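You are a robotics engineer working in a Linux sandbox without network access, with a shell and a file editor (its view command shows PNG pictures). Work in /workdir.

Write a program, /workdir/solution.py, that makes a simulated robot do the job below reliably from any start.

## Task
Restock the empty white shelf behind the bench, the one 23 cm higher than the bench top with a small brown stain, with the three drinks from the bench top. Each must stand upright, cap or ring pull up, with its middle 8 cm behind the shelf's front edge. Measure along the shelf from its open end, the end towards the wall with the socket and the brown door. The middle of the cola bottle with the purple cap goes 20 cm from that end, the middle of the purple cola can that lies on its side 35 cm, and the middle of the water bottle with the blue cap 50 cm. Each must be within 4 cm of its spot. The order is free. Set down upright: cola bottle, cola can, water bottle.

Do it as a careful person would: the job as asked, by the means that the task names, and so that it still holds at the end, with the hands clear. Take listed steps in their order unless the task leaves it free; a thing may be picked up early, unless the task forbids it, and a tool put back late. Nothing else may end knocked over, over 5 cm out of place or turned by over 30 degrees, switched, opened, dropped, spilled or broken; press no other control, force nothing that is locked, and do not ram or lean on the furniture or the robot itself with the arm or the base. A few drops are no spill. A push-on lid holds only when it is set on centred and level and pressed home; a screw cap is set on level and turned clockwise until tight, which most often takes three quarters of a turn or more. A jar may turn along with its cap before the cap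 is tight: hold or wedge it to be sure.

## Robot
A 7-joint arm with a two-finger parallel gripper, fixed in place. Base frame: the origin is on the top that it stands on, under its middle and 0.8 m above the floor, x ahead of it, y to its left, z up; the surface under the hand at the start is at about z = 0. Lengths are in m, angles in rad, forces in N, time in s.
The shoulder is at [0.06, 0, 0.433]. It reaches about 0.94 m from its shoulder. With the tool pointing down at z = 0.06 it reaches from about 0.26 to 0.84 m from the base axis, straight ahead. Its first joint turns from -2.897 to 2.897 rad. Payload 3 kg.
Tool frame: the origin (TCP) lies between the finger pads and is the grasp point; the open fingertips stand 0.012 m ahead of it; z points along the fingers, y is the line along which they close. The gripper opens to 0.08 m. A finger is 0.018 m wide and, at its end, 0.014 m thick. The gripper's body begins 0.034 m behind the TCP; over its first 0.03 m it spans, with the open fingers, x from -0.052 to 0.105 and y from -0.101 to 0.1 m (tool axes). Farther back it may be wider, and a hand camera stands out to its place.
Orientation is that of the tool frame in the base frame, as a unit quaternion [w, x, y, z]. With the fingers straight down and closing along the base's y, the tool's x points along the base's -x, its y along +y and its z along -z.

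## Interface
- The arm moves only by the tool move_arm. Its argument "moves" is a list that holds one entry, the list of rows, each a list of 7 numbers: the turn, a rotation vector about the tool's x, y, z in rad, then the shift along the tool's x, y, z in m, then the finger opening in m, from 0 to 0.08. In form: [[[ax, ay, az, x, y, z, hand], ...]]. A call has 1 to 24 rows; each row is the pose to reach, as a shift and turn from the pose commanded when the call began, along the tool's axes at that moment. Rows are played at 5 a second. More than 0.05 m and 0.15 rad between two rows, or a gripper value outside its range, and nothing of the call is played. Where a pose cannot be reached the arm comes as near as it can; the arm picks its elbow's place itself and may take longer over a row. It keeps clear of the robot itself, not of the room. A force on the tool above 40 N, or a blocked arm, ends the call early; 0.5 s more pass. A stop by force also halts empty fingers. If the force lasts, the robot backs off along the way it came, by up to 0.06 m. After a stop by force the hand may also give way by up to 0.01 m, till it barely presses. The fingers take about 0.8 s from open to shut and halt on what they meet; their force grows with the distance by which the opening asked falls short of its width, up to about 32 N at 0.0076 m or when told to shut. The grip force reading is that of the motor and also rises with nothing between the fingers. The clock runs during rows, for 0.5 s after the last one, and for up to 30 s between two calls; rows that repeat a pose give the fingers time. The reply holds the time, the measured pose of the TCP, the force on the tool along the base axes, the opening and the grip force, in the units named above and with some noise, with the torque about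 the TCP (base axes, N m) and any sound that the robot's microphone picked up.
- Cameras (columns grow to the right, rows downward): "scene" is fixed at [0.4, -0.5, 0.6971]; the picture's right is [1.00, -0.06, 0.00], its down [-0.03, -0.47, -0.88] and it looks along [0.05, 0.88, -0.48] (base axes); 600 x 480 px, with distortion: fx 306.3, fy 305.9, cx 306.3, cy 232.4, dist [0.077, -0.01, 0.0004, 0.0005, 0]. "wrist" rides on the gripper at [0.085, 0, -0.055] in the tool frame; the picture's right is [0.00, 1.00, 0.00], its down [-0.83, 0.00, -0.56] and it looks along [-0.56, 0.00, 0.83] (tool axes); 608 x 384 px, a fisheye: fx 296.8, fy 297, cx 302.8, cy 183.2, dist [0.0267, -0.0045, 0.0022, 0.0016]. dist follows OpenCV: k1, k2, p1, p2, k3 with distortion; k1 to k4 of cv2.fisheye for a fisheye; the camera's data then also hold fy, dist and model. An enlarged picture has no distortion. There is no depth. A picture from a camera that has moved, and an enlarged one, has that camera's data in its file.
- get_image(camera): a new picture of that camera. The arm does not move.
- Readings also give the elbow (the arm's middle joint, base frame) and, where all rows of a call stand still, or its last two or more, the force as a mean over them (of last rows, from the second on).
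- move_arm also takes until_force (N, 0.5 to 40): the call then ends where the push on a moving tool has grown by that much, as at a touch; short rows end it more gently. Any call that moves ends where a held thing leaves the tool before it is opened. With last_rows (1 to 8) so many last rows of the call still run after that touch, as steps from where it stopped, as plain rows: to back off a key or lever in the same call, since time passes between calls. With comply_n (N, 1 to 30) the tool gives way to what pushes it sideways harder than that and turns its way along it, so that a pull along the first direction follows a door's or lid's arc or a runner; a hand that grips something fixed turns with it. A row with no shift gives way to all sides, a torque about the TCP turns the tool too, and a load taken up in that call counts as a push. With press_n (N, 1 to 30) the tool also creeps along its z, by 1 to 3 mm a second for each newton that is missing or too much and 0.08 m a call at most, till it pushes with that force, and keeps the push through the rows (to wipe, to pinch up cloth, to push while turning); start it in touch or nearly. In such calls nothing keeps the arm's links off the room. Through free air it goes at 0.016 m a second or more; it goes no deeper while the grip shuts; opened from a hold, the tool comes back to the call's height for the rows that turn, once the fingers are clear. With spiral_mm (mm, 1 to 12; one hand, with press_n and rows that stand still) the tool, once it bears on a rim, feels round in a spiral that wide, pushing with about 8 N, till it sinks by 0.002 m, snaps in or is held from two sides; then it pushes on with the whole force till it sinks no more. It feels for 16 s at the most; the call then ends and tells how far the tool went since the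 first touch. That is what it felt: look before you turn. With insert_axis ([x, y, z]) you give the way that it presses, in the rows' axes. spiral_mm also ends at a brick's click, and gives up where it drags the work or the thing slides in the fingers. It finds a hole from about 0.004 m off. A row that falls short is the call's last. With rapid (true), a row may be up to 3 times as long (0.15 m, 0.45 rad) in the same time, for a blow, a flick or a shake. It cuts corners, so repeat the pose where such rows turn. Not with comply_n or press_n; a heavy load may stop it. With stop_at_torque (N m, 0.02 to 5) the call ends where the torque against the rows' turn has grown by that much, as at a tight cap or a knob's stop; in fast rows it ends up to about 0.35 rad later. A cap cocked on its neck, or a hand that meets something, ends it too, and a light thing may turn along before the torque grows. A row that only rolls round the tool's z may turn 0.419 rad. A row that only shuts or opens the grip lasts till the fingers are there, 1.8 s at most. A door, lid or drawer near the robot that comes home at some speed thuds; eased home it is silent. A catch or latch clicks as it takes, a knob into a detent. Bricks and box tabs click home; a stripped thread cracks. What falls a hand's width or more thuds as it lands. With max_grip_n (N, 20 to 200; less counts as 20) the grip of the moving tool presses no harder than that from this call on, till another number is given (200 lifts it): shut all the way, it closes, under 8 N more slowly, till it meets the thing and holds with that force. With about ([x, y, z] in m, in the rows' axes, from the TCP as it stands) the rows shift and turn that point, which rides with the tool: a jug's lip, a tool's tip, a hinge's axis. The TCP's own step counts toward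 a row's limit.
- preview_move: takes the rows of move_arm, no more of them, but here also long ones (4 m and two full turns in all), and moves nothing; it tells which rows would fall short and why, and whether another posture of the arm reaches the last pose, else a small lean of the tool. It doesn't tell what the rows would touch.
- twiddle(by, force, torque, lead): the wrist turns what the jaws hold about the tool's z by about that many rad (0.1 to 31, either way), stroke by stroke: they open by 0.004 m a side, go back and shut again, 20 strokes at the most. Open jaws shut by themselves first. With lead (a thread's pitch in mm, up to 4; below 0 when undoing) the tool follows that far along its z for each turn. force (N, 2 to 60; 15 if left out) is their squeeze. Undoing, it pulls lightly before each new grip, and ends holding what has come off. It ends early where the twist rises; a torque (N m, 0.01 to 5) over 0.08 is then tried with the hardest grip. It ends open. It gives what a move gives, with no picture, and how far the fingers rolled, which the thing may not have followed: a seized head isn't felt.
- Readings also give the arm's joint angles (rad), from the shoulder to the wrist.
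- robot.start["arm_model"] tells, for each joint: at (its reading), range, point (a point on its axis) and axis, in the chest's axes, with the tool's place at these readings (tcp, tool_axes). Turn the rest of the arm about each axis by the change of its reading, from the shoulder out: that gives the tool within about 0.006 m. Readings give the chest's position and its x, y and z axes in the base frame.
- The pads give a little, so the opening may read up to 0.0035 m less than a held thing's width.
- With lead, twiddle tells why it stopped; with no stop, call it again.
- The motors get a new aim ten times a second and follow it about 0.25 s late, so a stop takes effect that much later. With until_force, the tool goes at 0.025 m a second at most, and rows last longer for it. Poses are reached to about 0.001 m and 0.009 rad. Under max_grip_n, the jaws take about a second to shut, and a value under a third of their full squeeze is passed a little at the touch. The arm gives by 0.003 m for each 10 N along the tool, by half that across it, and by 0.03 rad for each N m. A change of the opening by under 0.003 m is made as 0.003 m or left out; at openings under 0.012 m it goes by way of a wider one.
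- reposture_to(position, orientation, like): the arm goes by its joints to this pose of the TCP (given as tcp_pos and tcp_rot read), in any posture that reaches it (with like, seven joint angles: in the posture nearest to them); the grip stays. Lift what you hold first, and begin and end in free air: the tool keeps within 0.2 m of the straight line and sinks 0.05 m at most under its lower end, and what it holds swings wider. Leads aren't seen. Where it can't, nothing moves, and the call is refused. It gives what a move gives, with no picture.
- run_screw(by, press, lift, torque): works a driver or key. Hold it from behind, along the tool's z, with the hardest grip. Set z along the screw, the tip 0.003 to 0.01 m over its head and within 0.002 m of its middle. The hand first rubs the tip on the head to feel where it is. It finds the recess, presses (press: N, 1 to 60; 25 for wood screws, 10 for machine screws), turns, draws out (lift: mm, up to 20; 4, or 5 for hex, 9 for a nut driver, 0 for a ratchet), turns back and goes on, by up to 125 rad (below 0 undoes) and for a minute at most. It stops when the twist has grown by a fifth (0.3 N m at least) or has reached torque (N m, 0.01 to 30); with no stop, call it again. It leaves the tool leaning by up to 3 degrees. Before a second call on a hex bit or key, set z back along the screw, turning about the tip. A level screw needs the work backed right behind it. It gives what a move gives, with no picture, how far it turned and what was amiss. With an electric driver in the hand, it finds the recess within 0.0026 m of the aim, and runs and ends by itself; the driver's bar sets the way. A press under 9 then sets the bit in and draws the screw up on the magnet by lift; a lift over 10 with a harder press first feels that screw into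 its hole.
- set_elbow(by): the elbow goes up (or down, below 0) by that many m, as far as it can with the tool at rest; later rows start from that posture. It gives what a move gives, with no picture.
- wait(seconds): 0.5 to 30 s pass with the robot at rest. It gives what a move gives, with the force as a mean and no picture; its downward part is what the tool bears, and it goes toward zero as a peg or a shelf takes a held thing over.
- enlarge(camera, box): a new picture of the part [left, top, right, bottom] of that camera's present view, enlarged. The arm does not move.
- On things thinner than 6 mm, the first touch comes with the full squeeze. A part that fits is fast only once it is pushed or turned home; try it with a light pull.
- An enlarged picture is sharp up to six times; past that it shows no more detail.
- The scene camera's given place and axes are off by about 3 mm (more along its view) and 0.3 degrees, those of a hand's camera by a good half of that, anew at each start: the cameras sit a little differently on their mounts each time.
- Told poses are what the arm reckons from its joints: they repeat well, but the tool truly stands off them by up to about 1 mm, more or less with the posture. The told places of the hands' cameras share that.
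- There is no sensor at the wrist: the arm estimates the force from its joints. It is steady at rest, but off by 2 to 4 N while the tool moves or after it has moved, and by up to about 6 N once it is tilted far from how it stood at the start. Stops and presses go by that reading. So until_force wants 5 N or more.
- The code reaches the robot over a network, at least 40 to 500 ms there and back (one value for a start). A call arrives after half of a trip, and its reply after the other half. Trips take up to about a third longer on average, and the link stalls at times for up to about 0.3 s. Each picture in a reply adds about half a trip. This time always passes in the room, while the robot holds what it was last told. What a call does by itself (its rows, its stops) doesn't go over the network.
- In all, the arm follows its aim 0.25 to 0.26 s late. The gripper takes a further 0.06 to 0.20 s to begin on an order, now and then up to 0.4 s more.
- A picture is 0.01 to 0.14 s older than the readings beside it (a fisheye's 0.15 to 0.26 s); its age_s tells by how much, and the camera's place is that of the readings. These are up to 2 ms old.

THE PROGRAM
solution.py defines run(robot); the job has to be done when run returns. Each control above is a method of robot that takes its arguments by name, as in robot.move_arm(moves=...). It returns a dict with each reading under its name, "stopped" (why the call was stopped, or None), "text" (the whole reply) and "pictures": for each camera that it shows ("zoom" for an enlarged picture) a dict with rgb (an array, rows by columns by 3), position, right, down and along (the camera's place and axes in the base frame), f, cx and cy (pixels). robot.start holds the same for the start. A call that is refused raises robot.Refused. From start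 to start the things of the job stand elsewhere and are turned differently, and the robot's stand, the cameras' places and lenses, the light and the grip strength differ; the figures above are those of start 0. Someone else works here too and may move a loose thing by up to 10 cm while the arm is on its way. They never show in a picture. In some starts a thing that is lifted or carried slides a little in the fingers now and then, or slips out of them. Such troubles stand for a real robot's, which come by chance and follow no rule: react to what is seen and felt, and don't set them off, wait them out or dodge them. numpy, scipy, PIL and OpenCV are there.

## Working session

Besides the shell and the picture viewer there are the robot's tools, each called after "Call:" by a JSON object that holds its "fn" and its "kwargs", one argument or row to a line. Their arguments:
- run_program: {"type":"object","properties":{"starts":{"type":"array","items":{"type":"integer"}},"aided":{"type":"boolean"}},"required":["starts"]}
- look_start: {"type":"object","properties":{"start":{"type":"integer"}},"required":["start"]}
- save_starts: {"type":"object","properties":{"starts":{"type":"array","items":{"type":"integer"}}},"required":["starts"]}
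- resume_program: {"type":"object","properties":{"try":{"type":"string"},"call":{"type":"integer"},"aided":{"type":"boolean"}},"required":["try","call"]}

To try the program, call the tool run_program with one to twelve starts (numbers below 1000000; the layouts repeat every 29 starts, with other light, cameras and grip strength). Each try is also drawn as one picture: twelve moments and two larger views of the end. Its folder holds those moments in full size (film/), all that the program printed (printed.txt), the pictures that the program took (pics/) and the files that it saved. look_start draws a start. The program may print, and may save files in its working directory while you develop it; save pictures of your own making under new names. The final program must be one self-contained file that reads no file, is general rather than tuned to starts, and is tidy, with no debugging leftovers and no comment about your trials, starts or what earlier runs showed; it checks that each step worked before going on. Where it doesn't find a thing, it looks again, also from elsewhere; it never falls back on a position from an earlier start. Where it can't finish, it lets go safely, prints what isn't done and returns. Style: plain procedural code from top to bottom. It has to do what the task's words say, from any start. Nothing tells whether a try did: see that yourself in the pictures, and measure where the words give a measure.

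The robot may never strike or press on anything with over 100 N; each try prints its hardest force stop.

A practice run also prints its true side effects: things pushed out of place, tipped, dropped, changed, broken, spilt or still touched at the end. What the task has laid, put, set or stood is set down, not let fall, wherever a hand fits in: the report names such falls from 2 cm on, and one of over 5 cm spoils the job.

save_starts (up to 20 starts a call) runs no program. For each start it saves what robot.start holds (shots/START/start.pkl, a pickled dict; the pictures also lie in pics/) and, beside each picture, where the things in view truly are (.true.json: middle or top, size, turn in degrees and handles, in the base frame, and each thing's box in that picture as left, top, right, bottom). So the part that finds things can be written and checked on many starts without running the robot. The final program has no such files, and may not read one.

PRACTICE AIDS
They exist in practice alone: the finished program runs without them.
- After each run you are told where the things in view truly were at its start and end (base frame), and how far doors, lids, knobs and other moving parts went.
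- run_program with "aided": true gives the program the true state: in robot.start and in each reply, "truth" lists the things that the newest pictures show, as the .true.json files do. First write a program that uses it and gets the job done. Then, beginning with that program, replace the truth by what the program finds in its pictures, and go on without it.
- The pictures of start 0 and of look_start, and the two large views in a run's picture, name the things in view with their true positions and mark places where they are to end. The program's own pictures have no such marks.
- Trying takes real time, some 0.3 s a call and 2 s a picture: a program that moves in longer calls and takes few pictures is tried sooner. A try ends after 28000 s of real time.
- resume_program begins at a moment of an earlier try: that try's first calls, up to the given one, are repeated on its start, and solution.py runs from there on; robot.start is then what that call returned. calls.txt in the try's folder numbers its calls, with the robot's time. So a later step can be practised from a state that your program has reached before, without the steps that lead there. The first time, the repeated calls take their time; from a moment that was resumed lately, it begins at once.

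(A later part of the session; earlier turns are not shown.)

View /workdir/runs/013_start303/film.png

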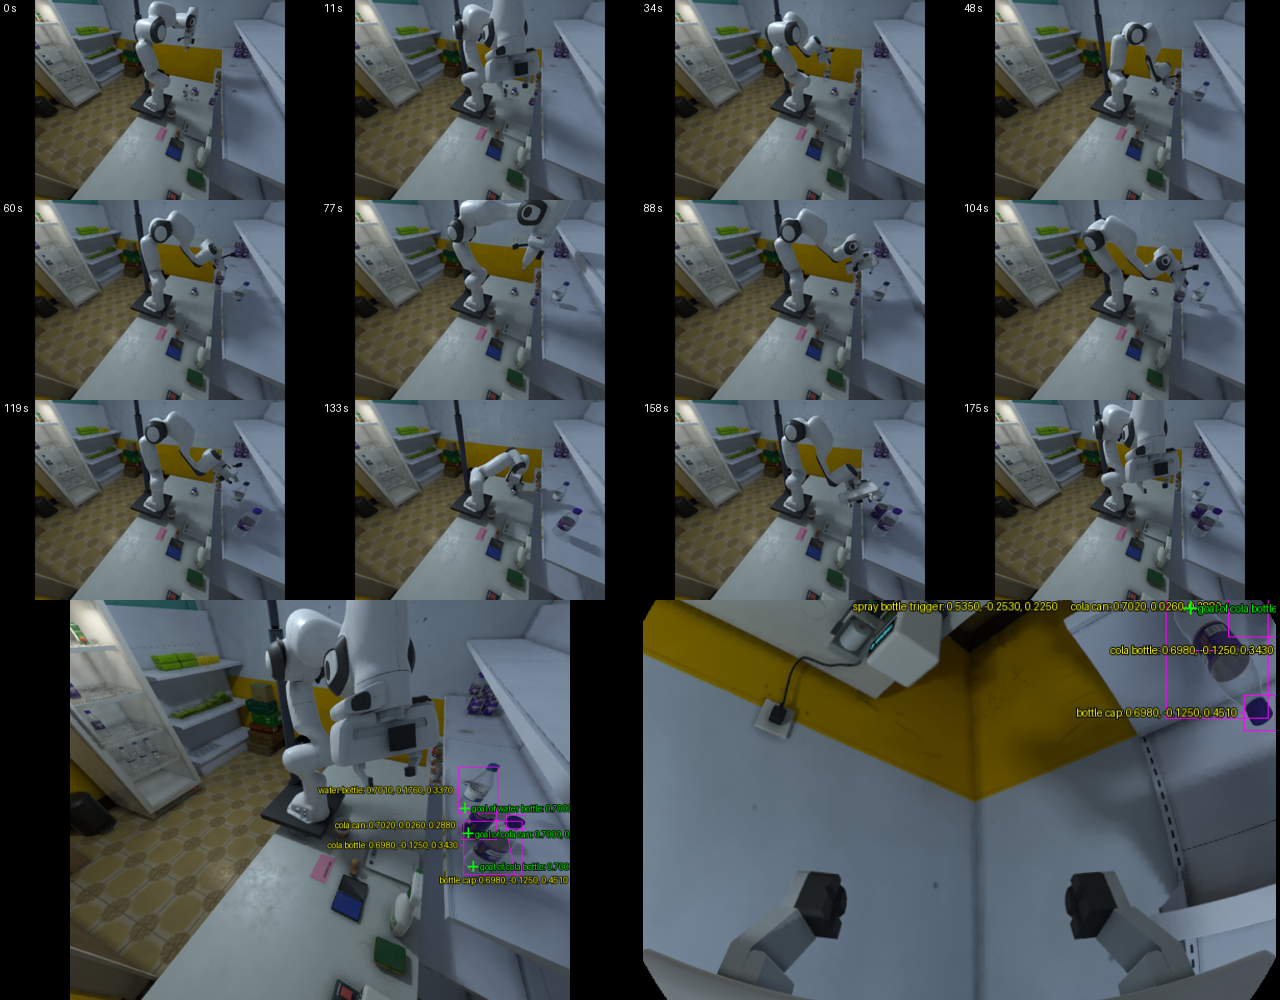

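```bash
cd /workdir && cat p0_head.py p1_arm.py
```

```text
"""Restock the empty shelf with the cola bottle, the cola can and the water bottle.

The hand camera finds the shelf and the drinks. Each drink is looked at again from close by, gripped
(bottles by the cap, the can round its middle), carried above everything on the bench, lowered until
it touches the shelf, let go and checked. Whatever is not standing on its spot is fetched again.
"""
import cv2
import numpy as np
from scipy.linalg import block_diag
from scipy.optimize import least_squares
from scipy.spatial.transform import Rotation

UP = np.array([0.0, 0.0, 1.0])
OPEN = 0.08
SHELF_TOP = 0.23
TAG_HEIGHT = 0.218
SPOT_DEPTH = 0.08
SPOT_TOLERANCE = 0.025
TRAVEL_FLOOR = 0.235
CAN = "cola can"

# mark: the coloured part that a drink is found by (from, to along its axis, radius).
# bands: where a bottle's label has the colour of its cap all round.
# grips: (fingers' dip in degrees when the drink is upright, height on it, how far short of its axis).
DRINKS = {
    "cola bottle": {"spot": 0.20, "height": 0.229, "radius": 0.0325, "colour": "purple",
                    "mark": (0.213, 0.229, 0.0155), "bands": (0.089, 0.11, 0.131), "held_width": 0.031,
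                    "grips": ((40, 0.218, 0.0), (20, 0.219, 0.0)), "entry": 0.03},
    "water bottle": {"spot": 0.50, "height": 0.217, "radius": 0.032, "colour": "blue",
                     "mark": (0.199, 0.217, 0.016), "bands": (0.064, 0.1115), "held_width": 0.031,
                     "grips": ((40, 0.207, 0.0), (20, 0.208, 0.0)), "entry": 0.03},
    CAN: {"spot": 0.35, "height": 0.115, "radius": 0.033, "colour": "purple",
                 "mark": (0.012, 0.112, 0.0315), "bands": (), "held_width": 0.065,
                 "grips": ((0, 0.064, 0.001), (20, 0.095, 0.004)), "entry": 0.05},
}
# The can's outline (height, radius) and its print from the foot up (from, to, share of purple).
CAN_OUTLINE = ((0, 0.024), (0.01, 0.0325), (0.097, 0.0325), (0.103, 0.0305), (0.111, 0.0262), (0.115, 0.027))
CAN_PRINT = ((0.01, 0.111, 0.9), (0.0142, 0.0168, 0), (0.046, 0.06, 0.7), (0.06, 0.078, 0.45), (0.102, 0.105, 0))

# Balls (x, y, z, radius in tool axes) that cover the wrist, the hand and its camera.
HAND_BALLS = np.array(
    [(0, 0, -0.242, 0.052), (0, 0, -0.187, 0.052), (0, 0, -0.13, 0.05),
     (0, -0.06, -0.125, 0.034), (0, 0.055, -0.115, 0.025), (0.088, 0, -0.058, 0.026),
     (0.045, 0, -0.078, 0.02), (-0.03, 0, -0.06, 0.024)]
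    + [(0, y, -0.067, 0.034) for y in (-0.074, -0.037, 0, 0.037, 0.074)]
    + [(0, y, z, 0.014) for y in (-0.048, 0.048) for z in (-0.022, 0)])
ARM_BALLS = 10
# Kept clear, in the shelf's axes (into it, along it from the open end, up): the shelf, the one above,
# its bracket, the back, and the tall things on the bench by the open end.
RACK_BOXES = [((0, 0, 0.19), (0.4, 3, SHELF_TOP + 0.003)), ((0, 0, 0.635), (0.4, 3, 0.675)),
              ((0.1, 0, 0.55), (0.4, 0.03, 0.65)), ((0.37, -3, -1), (1, 3, 3)),
              ((-0.16, -0.4, 0), (0, 0.08, 0.28))]
STAND_BOX = ((-0.23, -0.14, -0.1), (0.17, 0.21, 0.105))
POST_ROD = (np.array([-0.16, 0.15, 0.0]), np.array([-0.16, 0.15, 1.5]))
# Rounds of sweeps with the hand camera: the tool's distance from the shoulder's axis, its height,
# its lean outwards (little for the bench, more for the shelf) and its bearings in degrees.
SURVEYS = (((0.34, 0.62, -0.18, (-35, -5, 25, 55)), (0.46, 0.64, 0.55, (-45, -15, 15))),
           ((0.38, 0.53, -0.15, (-60, -20, 10, 40, 75)), (0.44, 0.70, 0.35, (-55, -25, 0, 30))),
           ((0.32, 0.70, -0.35, (-75, -45, -10, 25, 60)), (0.48, 0.57, 0.7, (-50, -30, -5, 25))))


# ---------------------------------------------------------------- geometry

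def unit(v):
    v = np.asarray(v, float)
    return v / (np.linalg.norm(v, axis=-1, keepdims=True) + 1e-12)


def heading(angle):
    return np.array([np.cos(angle), np.sin(angle), 0.0])


def axes_from(z, x):
    """Tool axes (columns) with the fingers along z and the camera side towards x."""
    z = unit(z)
    x = unit(x - z * np.dot(x, z))
    return np.stack([x, np.cross(z, x), z], axis=1)


def angle_between(a, b):
    return np.degrees(np.arccos(np.clip(np.sum(unit(a) * unit(b), axis=-1), -1, 1)))


def rod_distance(points, a, b):
    t = np.clip((points - a) @ (b - a) / np.dot(b - a, b - a), 0, 1)
    return np.linalg.norm(points - a - t[..., None] * (b - a), axis=-1)


def box_distance(points, low, high):
    out = np.maximum(np.asarray(low) - points, points - np.asarray(high))
    return np.linalg.norm(np.maximum(out, 0), axis=-1) + np.minimum(out.max(axis=-1), 0)


# ---------------------------------------------------------------- arm model

def read_arm(start):
    model, chest = start["arm_model"], np.array(start["chest position"])
    low, high = np.array(model["range"]).T
    return {"at": np.array(model["at"]), "low": low, "high": high,
            "point": np.array(model["point"]) + chest, "axis": unit(model["axis"]),
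            "tcp": np.array(model["tcp"]) + chest,
            "tool": Rotation.from_matrix(np.array(model["tool_axes"]).T).as_matrix()}


def forward(arm, joints):
    """Tool place, tool axes, joint points and joint axes for each row of joint angles."""
    joints = np.atleast_2d(joints)
    turn, shift = np.tile(np.eye(3), (len(joints), 1, 1)), np.zeros((len(joints), 3))
    points, axes = [], []
    for j in range(7):
        points.append(turn @ arm["point"][j] + shift)
        axes.append(turn @ arm["axis"][j])
        cross = np.cross(np.eye(3), arm["axis"][j])
        angle = (joints[:, j] - arm["at"][j])[:, None, None]
        turn = turn @ (np.eye(3) + np.sin(angle) * cross + (1 - np.cos(angle)) * (cross @ cross))
        shift = points[-1] - turn @ arm["point"][j]
    return turn @ arm["tcp"] + shift, turn @ arm["tool"], np.stack(points, 1), np.stack(axes, 1)


def inverse(arm, place, tool, seeds, rounds=30):
    """Joint angles near each seed that reach the pose, and which of them do."""
    joints = np.array(seeds, float)
    for _ in range(rounds):
        at, axes_now, points, axes = forward(arm, joints)
        twist = Rotation.from_matrix(tool @ axes_now.transpose(0, 2, 1)).as_rotvec()
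        error = np.hstack([place - at, 0.3 * twist])
        jac = np.concatenate([np.cross(axes, at[:, None] - points), 0.3 * axes], axis=2)
        normal = jac.transpose(0, 2, 1) @ jac + 2e-4 * np.eye(6)
        step = (jac @ np.linalg.solve(normal, error[..., None]))[..., 0]
        step *= np.minimum(1, 0.6 / (np.abs(step).max(axis=1, keepdims=True) + 1e-9))
        joints = np.clip(joints + step, arm["low"] + 0.08, arm["high"] - 0.08)
    return joints, np.linalg.norm(error, axis=1) < 1.5e-3


def body_balls(arm, joints, load):
    """Centres and radii of balls that cover the arm, the hand and what it holds."""
    at, tool, points, axes = forward(arm, joints)
    shoulder, elbow, wrist = points[:, 1], points[:, 3], points[:, 4]
    upper, hinge, fore, side = axes[:, 2], axes[:, 3], axes[:, 4], axes[:, 5]
    links = [(shoulder + 0.13 * upper, 0.07), (shoulder + 0.23 * upper, 0.068),
             (elbow + 0.055 * hinge, 0.068), (elbow - 0.055 * hinge, 0.068),
             (wrist - 0.29 * fore, 0.068), (wrist - 0.21 * fore, 0.062),
             (wrist - 0.14 * fore + 0.07 * side, 0.05), (wrist - 0.07 * fore + 0.085 * side, 0.045),
             (wrist + 0.075 * side, 0.058), (wrist, 0.058)]
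    riding = np.vstack([HAND_BALLS, np.reshape(load, (-1, 4))])
    centres = np.concatenate([np.stack([c for c, _ in links], axis=1),
                              at[:, None] + riding[:, :3] @ tool.transpose(0, 2, 1)], axis=1)
    return centres, np.concatenate([[r for _, r in links], riding[:, 3]])


def drink_ends(name, pose):
    """Ends of the rod that, with the drink's radius, covers it."""
    size = DRINKS[name]
    return (pose["foot"] + pose["axis"] * 0.02,
            pose["foot"] + pose["axis"] * (size["height"] - 0.02))


def clearances(state, joints, floor, load=(), ignore=None):
    """Free distance round every ball; floor is the height kept clear above the bench."""
    centres, radii = body_balls(state["arm"], joints, load)
    shoulder = state["arm"]["point"][1]
    gaps = [centres[..., 2] - floor, box_distance(centres, *STAND_BOX), rod_distance(centres, *POST_ROD) - 0.04]
    if state["shelf"] is None:
        gaps.append(0.55 - np.linalg.norm((centres - shoulder)[..., :2], axis=-1))
    else:
        local = (centres - state["shelf"]["corner"]) @ state["shelf"]["axes"]
        gaps += [box_distance(local, low, high) for low, high in RACK_BOXES]
    gaps += [rod_distance(centres, *drink_ends(name, pose)) - DRINKS[name]["radius"]
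             for name, pose in state["poses"].items() if name != ignore]
    free = np.min(gaps, axis=0)
    free[:, 6:] = np.minimum(free[:, 6:], rod_distance(centres[:, 6:], shoulder * [1, 1, 0], shoulder) - 0.12)
    apart = np.linalg.norm(centres[:, ARM_BALLS + 3:, None] - centres[:, None, :7], axis=-1) - radii[:7]
    free[:, ARM_BALLS + 3:] = np.minimum(free[:, ARM_BALLS + 3:], apart.min(axis=2))
    return free - radii


def strain(arm, joints, free):
    """For each posture, by how much it is too near things and joint limits."""
    room = np.minimum(joints - arm["low"], arm["high"] - joints)
    return np.hstack([30 * np.maximum(0, 0.05 - free), 4 * np.maximum(0, 0.3 - room)])


def postures_through(state, routes, load=(), ignore=None):
    """Ways for the arm to follow each route (tool axes, places): their costs, routes and joint angles."""
    arm, rng = state["arm"], np.random.default_rng(0)
    index = np.repeat(np.arange(len(routes)), max(8, 200 // len(routes)))
    tools = np.array([tool for tool, _ in routes])[index]
    places = np.array([list(stations.values()) for _, stations in routes])[index]
    joints = rng.uniform(arm["low"], arm["high"], (len(index), 7))
    joints[:, :4] = rng.normal([0, 0, 0, 2], 0.4, (len(index), 4))
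    joints[:, 0] += np.arctan2(places[:, 0, 1], places[:, 0, 0])
    floor = np.repeat([0.08, 0.0], [ARM_BALLS, len(HAND_BALLS) + len(load)])
    costs, chain = np.zeros(len(index)), {}
    for k, station in enumerate(routes[0][1]):
        joints, reached = inverse(arm, places[:, k], tools, joints, 12 if k else 30)
        free = clearances(state, joints, floor, load, ignore)
        fits = reached & (free.min(axis=1) > -0.008)
        costs += np.where(fits, np.sum(strain(arm, joints, free) ** 2, axis=1), np.inf)
        chain[station] = joints
    return costs, index, chain
```

```bash
cd /workdir && cat p2_move.py p4_task.py
```

```text
# ---------------------------------------------------------------- motion

def note(state, reply):
    """Keep the newest readings."""
    w, x, y, z = reply["tcp_rot"]
    state.update(at=np.array(reply["tcp_pos"], float), tool=Rotation.from_quat([x, y, z, w]).as_matrix(),
                 joints=np.array(reply["joint angles"], float), width=reply["gripper_width"],
                 stopped=reply["stopped"])


def glide(robot, state, place, tool, step=0.025, **options):
    """Move the tool in a straight line; tells whether it went all the way."""
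    while True:
        shift = state["tool"].T @ (place - state["at"])
        turn = Rotation.from_matrix(state["tool"].T @ tool).as_rotvec()
        count = int(max(1, np.ceil(np.linalg.norm(shift) / step), np.ceil(np.linalg.norm(turn) / 0.08)))
        rows = [[*(turn * k / count).tolist(), *(shift * k / count).tolist(), state["hand"]]
                for k in range(1, min(count, 24) + 1)]
        before = state["at"]
        note(state, robot.move_arm(moves=[rows], **options))
        if state["stopped"] or count <= 24 or np.linalg.norm(state["at"] - before) < step:
            return not state["stopped"] and np.linalg.norm(state["at"] - place) < 0.008


def set_hand(robot, state, opening):
    state["hand"] = float(opening)
    note(state, robot.move_arm(moves=[[[0, 0, 0, 0, 0, 0, state["hand"]]] * 3]))


def is_holding(state):
    return state["hand"] == 0 and state["width"] > 0.015


def path_faults(state, joints, trip):
    """For each posture, what is wrong with it: too near things or joint limits, or a tilted load."""
    faults = strain(state["arm"], joints, clearances(state, joints, trip["floor"], trip["load"]))
    if trip["upright"] is None:
        return faults
    return np.hstack([faults, 2 * (forward(state["arm"], joints)[1] @ trip["upright"] - UP)])


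def relax_path(state, path, trip):
    """Pull a joint path short and push it clear of things, with its ends fixed."""
    inner = len(path) - 2
    spring = np.kron(2 * np.eye(inner) - np.eye(inner, k=1) - np.eye(inner, k=-1), np.eye(7)) * 4
    nudges = np.vstack([np.zeros(7), 1e-3 * np.eye(7)])

    def cost(p):
        return 4 * np.sum(np.diff(p, axis=0) ** 2) + np.sum(path_faults(state, p[1:-1], trip) ** 2)

    best, damping = cost(path), 1.0
    for _ in range(25):
        faults = path_faults(state, (path[1:-1, None] + nudges).reshape(-1, 7), trip).reshape(inner, 8, -1)
        slopes = (faults[:, 1:] - faults[:, :1]) / 1e-3
        pull = 4 * (2 * path[1:-1] - path[:-2] - path[2:]) + np.einsum("ijk,ik->ij", slopes, faults[:, 0])
        normal = spring + damping * np.eye(7 * inner) + block_diag(*(slopes @ slopes.transpose(0, 2, 1)))
        trial = path.copy()
        trial[1:-1] -= np.linalg.solve(normal, pull.ravel()).reshape(inner, 7)
        trial = np.clip(trial, state["arm"]["low"], state["arm"]["high"])
        value = cost(trial)
        if value >= best:
            damping *= 5
            continue
        path, gain, best, damping = trial, best - value, value, damping / 3
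        if gain < 0.002:
            break
    return path


def leg_is_clear(state, a, b, trip):
    """Whether a straight joint move keeps its margins, its height and the load upright."""
    joints = np.linspace(a, b, int(np.abs(b - a).max() / 0.04) + 2)
    places, tools = forward(state["arm"], joints)[:2]
    if trip["upright"] is not None and angle_between(tools @ trip["upright"], UP).max() > 20:
        return False
    if places[:, 2].min() < min(places[0, 2], places[-1, 2]) - 0.035:
        return False
    return np.all(clearances(state, joints, trip["floor"], trip["load"]) > trip["margins"])


def plan_path(state, goal, load, upright, rng):
    """Postures to pass through, each a straight joint move from the last; None if there is no way."""
    start = state["joints"]
    centres, radii = body_balls(state["arm"], [start, goal], load)
    floor = np.minimum(TRAVEL_FLOOR, centres[..., 2].min(axis=0) - radii - 0.04)
    margins = np.minimum(0.025, clearances(state, [start, goal], floor, load).min(axis=0) - 0.008)
    trip = {"floor": floor, "margins": margins, "load": load, "upright": upright}
    bow = np.sin(np.linspace(0, np.pi, 17))[:, None]
    for attempt in range(10):
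        path = np.linspace(start, goal, 17) + bow * rng.normal(0, 0.6, 7) * (attempt > 0)
        if attempt or not leg_is_clear(state, start, goal, trip):
            path = relax_path(state, path, trip)
        stops = [0]
        while stops[-1] is not None and stops[-1] < len(path) - 1:
            here = stops[-1]
            stops.append(next((k for k in range(len(path) - 1, here, -1)
                               if (k == here + 1 or np.abs(path[k] - path[here]).max() < 0.9)
                               and leg_is_clear(state, path[here], path[k], trip)), None))
        if stops[-1] is not None:
            return path[stops[1:]]
    return None


def go_to_posture(robot, state, joints):
    at, tool = forward(state["arm"], joints)[:2]
    x, y, z, w = Rotation.from_matrix(tool[0]).as_quat().tolist()
    try:
        note(state, robot.reposture_to(position=at[0].tolist(), orientation=[w, x, y, z], like=joints.tolist()))
    except robot.Refused:
        return False
    return not state["stopped"] and (state["hand"] > 0 or is_holding(state))


def travel(robot, state, goal, load=(), upright=None):
    """Go to a posture, above the things on the bench; tells whether the arm got there with its load."""
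    rng = np.random.default_rng(0)
    for _ in range(2):
        path = plan_path(state, goal, load, upright, rng)
        if path is not None and all(go_to_posture(robot, state, joints) for joints in path):
            return True
        note(state, robot.wait(seconds=1))
        if len(load) and not is_holding(state):
            break
    return False


# ---------------------------------------------------------------- looking

def look(robot):
    return with_colours(robot.get_image(camera="wrist")["pictures"]["wrist"])


def same_way_round(name, pose, old):
    """The can's outline doesn't show which end is which, so keep what was known."""
    return turned_over(pose) if name == CAN and pose["axis"] @ old["axis"] < -0.2 else pose


def settle_can_top(robot, state, picture):
    """Tell from an enlarged picture of its print at which end the can has its ring pull."""
    pose = state["poses"][CAN]
    middle = middle_of(CAN, pose)
    reach = 0.085 * picture["f"] / np.linalg.norm(middle - picture["position"])
    corners = to_pixels(picture, middle) + [[-reach], [reach]]
    box = np.clip(corners, 0, picture["rgb"].shape[1::-1]).astype(int).ravel().tolist()
    try:
        close = with_colours(robot.enlarge(camera="wrist", box=box)["pictures"]["zoom"])
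    except robot.Refused:
        close = picture
    state["poses"][CAN] = right_way_round([close], pose)


def look_again(robot, state, name, with_print=False):
    """Find a drink and its neighbours anew from where the hand is; forgets the drink if it isn't there."""
    picture = look(robot)
    for other, old in list(state["poses"].items()):
        if other == name or np.linalg.norm(mark_of(other, old) - picture["position"]) < 0.45:
            pose = find_drink([picture], state["shelf"], other, old)
            if pose is not None:
                state["poses"][other] = same_way_round(other, pose, old)
            elif other == name:
                del state["poses"][name]
                return False
    if with_print and name == CAN:
        settle_can_top(robot, state, picture)
    return True


def sweep(robot, state, reach, height, lean, bearings):
    arm, pictures = state["arm"], []
    for bearing in np.radians(sorted(bearings, reverse=bool(state["at"][1] > 0.1))):
        out = heading(bearing)
        place = arm["point"][1] * [1, 1, 0] + reach * out + height * UP
        goal, reached = inverse(arm, place, axes_from(lean * out - UP, -out), [[bearing, -0.4, 0, 2, 0, 1.4, 0]])
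        if reached[0] and clearances(state, goal, TRAVEL_FLOOR).min() > 0.02 and travel(robot, state, goal[0]):
            pictures.append(look(robot))
    return pictures


def survey(robot, state, wanted):
    """Find the shelf and the drinks from above, from further places while a wanted one is missing."""
    found = {}
    for sweeps in SURVEYS:
        pictures = [picture for views in sweeps for picture in sweep(robot, state, *views)]
        if pictures and state["shelf"] is None:
            state["shelf"] = find_shelf(pictures)
        if not pictures or state["shelf"] is None:
            continue
        for name in [name for name in DRINKS if name not in found]:
            pose = find_drink(pictures, state["shelf"], name)
            if pose is None:
                continue
            old = state["poses"].get(name)
            if old is not None and np.linalg.norm(mark_of(name, pose) - mark_of(name, old)) < 0.04:
                pose = same_way_round(name, pose, old)
            elif name == CAN and is_lying(pose):
                pose = right_way_round(pictures, pose)
            found[name] = pose
        if all(name in found for name in wanted):
            break
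    state["poses"] = found


# ---------------------------------------------------------------- planning a drink's move

def spot_pose(state, name):
    return {"foot": on_shelf(state["shelf"], SPOT_DEPTH, DRINKS[name]["spot"], SHELF_TOP), "axis": UP}


def is_placed(state, name):
    pose = state["poses"].get(name)
    return (pose is not None and pose["axis"][2] > 0.9
            and np.linalg.norm(pose["foot"] - spot_pose(state, name)["foot"]) < SPOT_TOLERANCE)


def tool_pose(pose, grip, bearing):
    """Where the tool holds a drink; bearing is the side it comes from, 0 being above for a lying one."""
    dip, height, short = grip
    axis = pose["axis"]
    inwards = Rotation.from_rotvec(bearing * axis).apply(-UP) if is_lying(pose) else heading(bearing)
    tool = axes_from(inwards * np.cos(np.radians(dip)) - axis * np.sin(np.radians(dip)), axis)
    return pose["foot"] + height * axis - short * tool[:, 2], tool


def held_balls(name, grip):
    """Balls in tool axes that cover a held drink, and its axis."""
    place, tool = tool_pose({"foot": np.zeros(3), "axis": UP}, grip, 0.0)
    heights = np.linspace(0.034, DRINKS[name]["height"] - 0.03, 5)
    return np.array([[*(height * UP - place) @ tool, 0.035] for height in heights]), UP @ tool


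def pick_route(state, name, grip, bearing):
    """The tool's axes and places for taking a drink from the bench or from the shelf."""
    pose, shelf = state["poses"][name], state["shelf"]
    place, tool = tool_pose(pose, grip, bearing)
    inwards = shelf["axes"][:, 0]
    near = place - 0.07 * tool[:, 2]
    if middle_of(name, pose)[2] > SHELF_TOP:
        out = -inwards * max(0.05, (place - shelf["corner"]) @ inwards + 0.08)
        hover, raised = near + 0.5 * out, place + 0.03 * UP
        clear = raised + out
    else:
        hover = near + max(0.02, TRAVEL_FLOOR + 0.06 - near[2]) * UP
        raised = place + 0.02 * UP - 0.005 * inwards
        clear = place + (TRAVEL_FLOOR + 0.025) * UP - 0.02 * inwards
    return tool, {"grip": place, "near": near, "hover": hover, "raised": raised, "clear": clear}


def place_route(state, name, grip, bearing):
    """The tool's axes and places for standing a drink on its spot."""
    place, tool = tool_pose(spot_pose(state, name), grip, bearing)
    above = place + DRINKS[name]["entry"] * UP
    return tool, {"down": place, "above": above, "front": above - 0.16 * heading(bearing)}


def plan_move(state, name):
    """The grip and the postures with the most room for moving a drink to its spot; None if none fits."""
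    picks = np.radians([-12, 0, 12] if is_lying(state["poses"][name]) else np.arange(0, 360, 10))
    inwards = state["shelf"]["axes"][:, 0]
    puts = np.arctan2(inwards[1], inwards[0]) + np.radians(np.arange(-40, 41, 5))
    for grip in DRINKS[name]["grips"]:
        load, axis = held_balls(name, grip)
        pick_costs, pick_index, pick = postures_through(
            state, [pick_route(state, name, grip, bearing) for bearing in picks], ignore=name)
        put_costs, put_index, put = postures_through(
            state, [place_route(state, name, grip, bearing) for bearing in puts], load, name)
        pick_costs += 0.3 * np.linalg.norm(pick["hover"] - state["joints"], axis=1)
        costs = pick_costs[:, None] + put_costs + np.linalg.norm(pick["clear"][:, None] - put["front"], axis=2)
        i, j = np.unravel_index(np.argmin(costs), costs.shape)
        if np.isfinite(costs[i, j]):
            return {"grip": grip, "pick": picks[pick_index[i]], "put": puts[put_index[j]],
                    "hover": pick["hover"][i], "front": put["front"][j], "load": load,
                    "upright": None if is_lying(state["poses"][name]) else axis}
    return None


def has_moved(state, earlier):
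    return any(name in earlier and (np.linalg.norm(pose["foot"] - earlier[name]["foot"]) > 0.025
                                    or angle_between(pose["axis"], earlier[name]["axis"]) > 20)
               for name, pose in state["poses"].items())


# ---------------------------------------------------------------- handling a drink

def approach(robot, state, name):
    """Bring the hand close to a drink, planning anew while things move; gives the plan or None."""
    for _ in range(4):
        earlier, plan = dict(state["poses"]), plan_move(state, name)
        if plan is None or not travel(robot, state, plan["hover"]):
            return None
        if not look_again(robot, state, name, with_print=True) or is_placed(state, name):
            return None
        if has_moved(state, earlier):
            continue
        tool, route = pick_route(state, name, plan["grip"], plan["pick"])
        there = glide(robot, state, route["near"], tool)
        if there and look_again(robot, state, name) and not has_moved(state, earlier):
            return plan
        glide(robot, state, route["hover"], tool)
        if name not in state["poses"]:
            return None
    return None


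def pick_up(robot, state, name, plan):
    """Close the fingers on a drink and lift it clear; tells whether it is in the hand."""
    tool, route = pick_route(state, name, plan["grip"], plan["pick"])
    glide(robot, state, route["near"], tool)
    if glide(robot, state, route["grip"], tool, 0.005, until_force=10):
        set_hand(robot, state, 0)
        if abs(state["width"] - DRINKS[name]["held_width"]) < 0.007:
            plan.update(source=state["poses"].pop(name), way_back=(tool, route))
            glide(robot, state, route["raised"], tool, 0.01)
            if is_holding(state):
                glide(robot, state, route["clear"], tool)
            plan["clear"] = state["joints"]
            return True
        set_hand(robot, state, OPEN)
    glide(robot, state, route["near"], tool, 0.015)
    glide(robot, state, route["hover"], tool)
    return False


def set_down(robot, state, place, tool):
    """Lower the held drink until it bears on something, let go and draw the fingers off it."""
    for _ in range(3):
        before = state["at"][2]
        glide(robot, state, place - 0.012 * UP, tool, 0.002, until_force=6)
        if state["at"][2] < place[2] + 0.004 or before - state["at"][2] < 0.003 or not is_holding(state):
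            break
    set_hand(robot, state, OPEN)
    glide(robot, state, state["at"] - 0.045 * tool[:, 2], tool, 0.015)


def put_back(robot, state, name, plan):
    """Return the held drink to where it came from, or else set it down where the hand is."""
    tool, route = plan["way_back"]
    if travel(robot, state, plan["clear"], plan["load"], plan["upright"]) and glide(robot, state, route["raised"], tool):
        set_down(robot, state, route["grip"], tool)
        state["poses"][name] = plan["source"]
        glide(robot, state, route["hover"], tool)
    elif is_holding(state):
        set_down(robot, state, state["at"] * [1, 1, 0], state["tool"])
        glide(robot, state, state["at"] + max(0.0, TRAVEL_FLOOR + 0.06 - state["at"][2]) * UP, state["tool"])


def deliver(robot, state, name, plan):
    """Carry the held drink to its spot, set it down and look at it."""
    tool, route = place_route(state, name, plan["grip"], plan["put"])
    if is_holding(state) and travel(robot, state, plan["front"], plan["load"], plan["upright"]):
        if glide(robot, state, route["above"], tool) and is_holding(state):
            set_down(robot, state, route["down"], tool)
            state["poses"][name] = spot_pose(state, name)
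            level = tool_pose(state["poses"][name], (min(plan["grip"][0], 25), 0, 0), plan["put"])[1]
            glide(robot, state, route["front"], level)
            look_again(robot, state, name, with_print=True)
            return
        glide(robot, state, route["front"], tool)
    note(state, robot.wait(seconds=1))
    if is_holding(state):
        put_back(robot, state, name, plan)
    if state["hand"] == 0:
        print(f"The {name} slipped out of the fingers.")
        set_hand(robot, state, OPEN)


def restock(robot, state, name):
    """Bring one drink to its spot, trying again from wherever it is found."""
    for _ in range(4):
        if name not in state["poses"]:
            survey(robot, state, [name])
        if name not in state["poses"] or is_placed(state, name):
            return
        plan = approach(robot, state, name)
        if plan is not None and pick_up(robot, state, name, plan):
            deliver(robot, state, name, plan)
        elif plan is None and name in state["poses"]:
            return


def run(robot):
    state = {"arm": read_arm(robot.start), "shelf": None, "poses": {}, "hand": OPEN}
    note(state, robot.start)
    survey(robot, state, [name for name in DRINKS if name != CAN])
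    if state["shelf"] is None:
        print("Not done: the empty shelf wasn't found, so no drink was moved.")
        return
    for _ in range(3):
        reach = {name: np.linalg.norm(pose["foot"][:2]) for name, pose in state["poses"].items()}
        for name in sorted(DRINKS, key=lambda name: (name == CAN, reach.get(name, 1))):
            restock(robot, state, name)
        survey(robot, state, DRINKS)
        left = [name for name in DRINKS if not is_placed(state, name)]
        if not left:
            print("Done: the three drinks stand on their spots.")
            return
    for name in left:
        print(f"Not done: the {name} " + ("doesn't stand on its spot." if name in state["poses"] else "wasn't found."))
```

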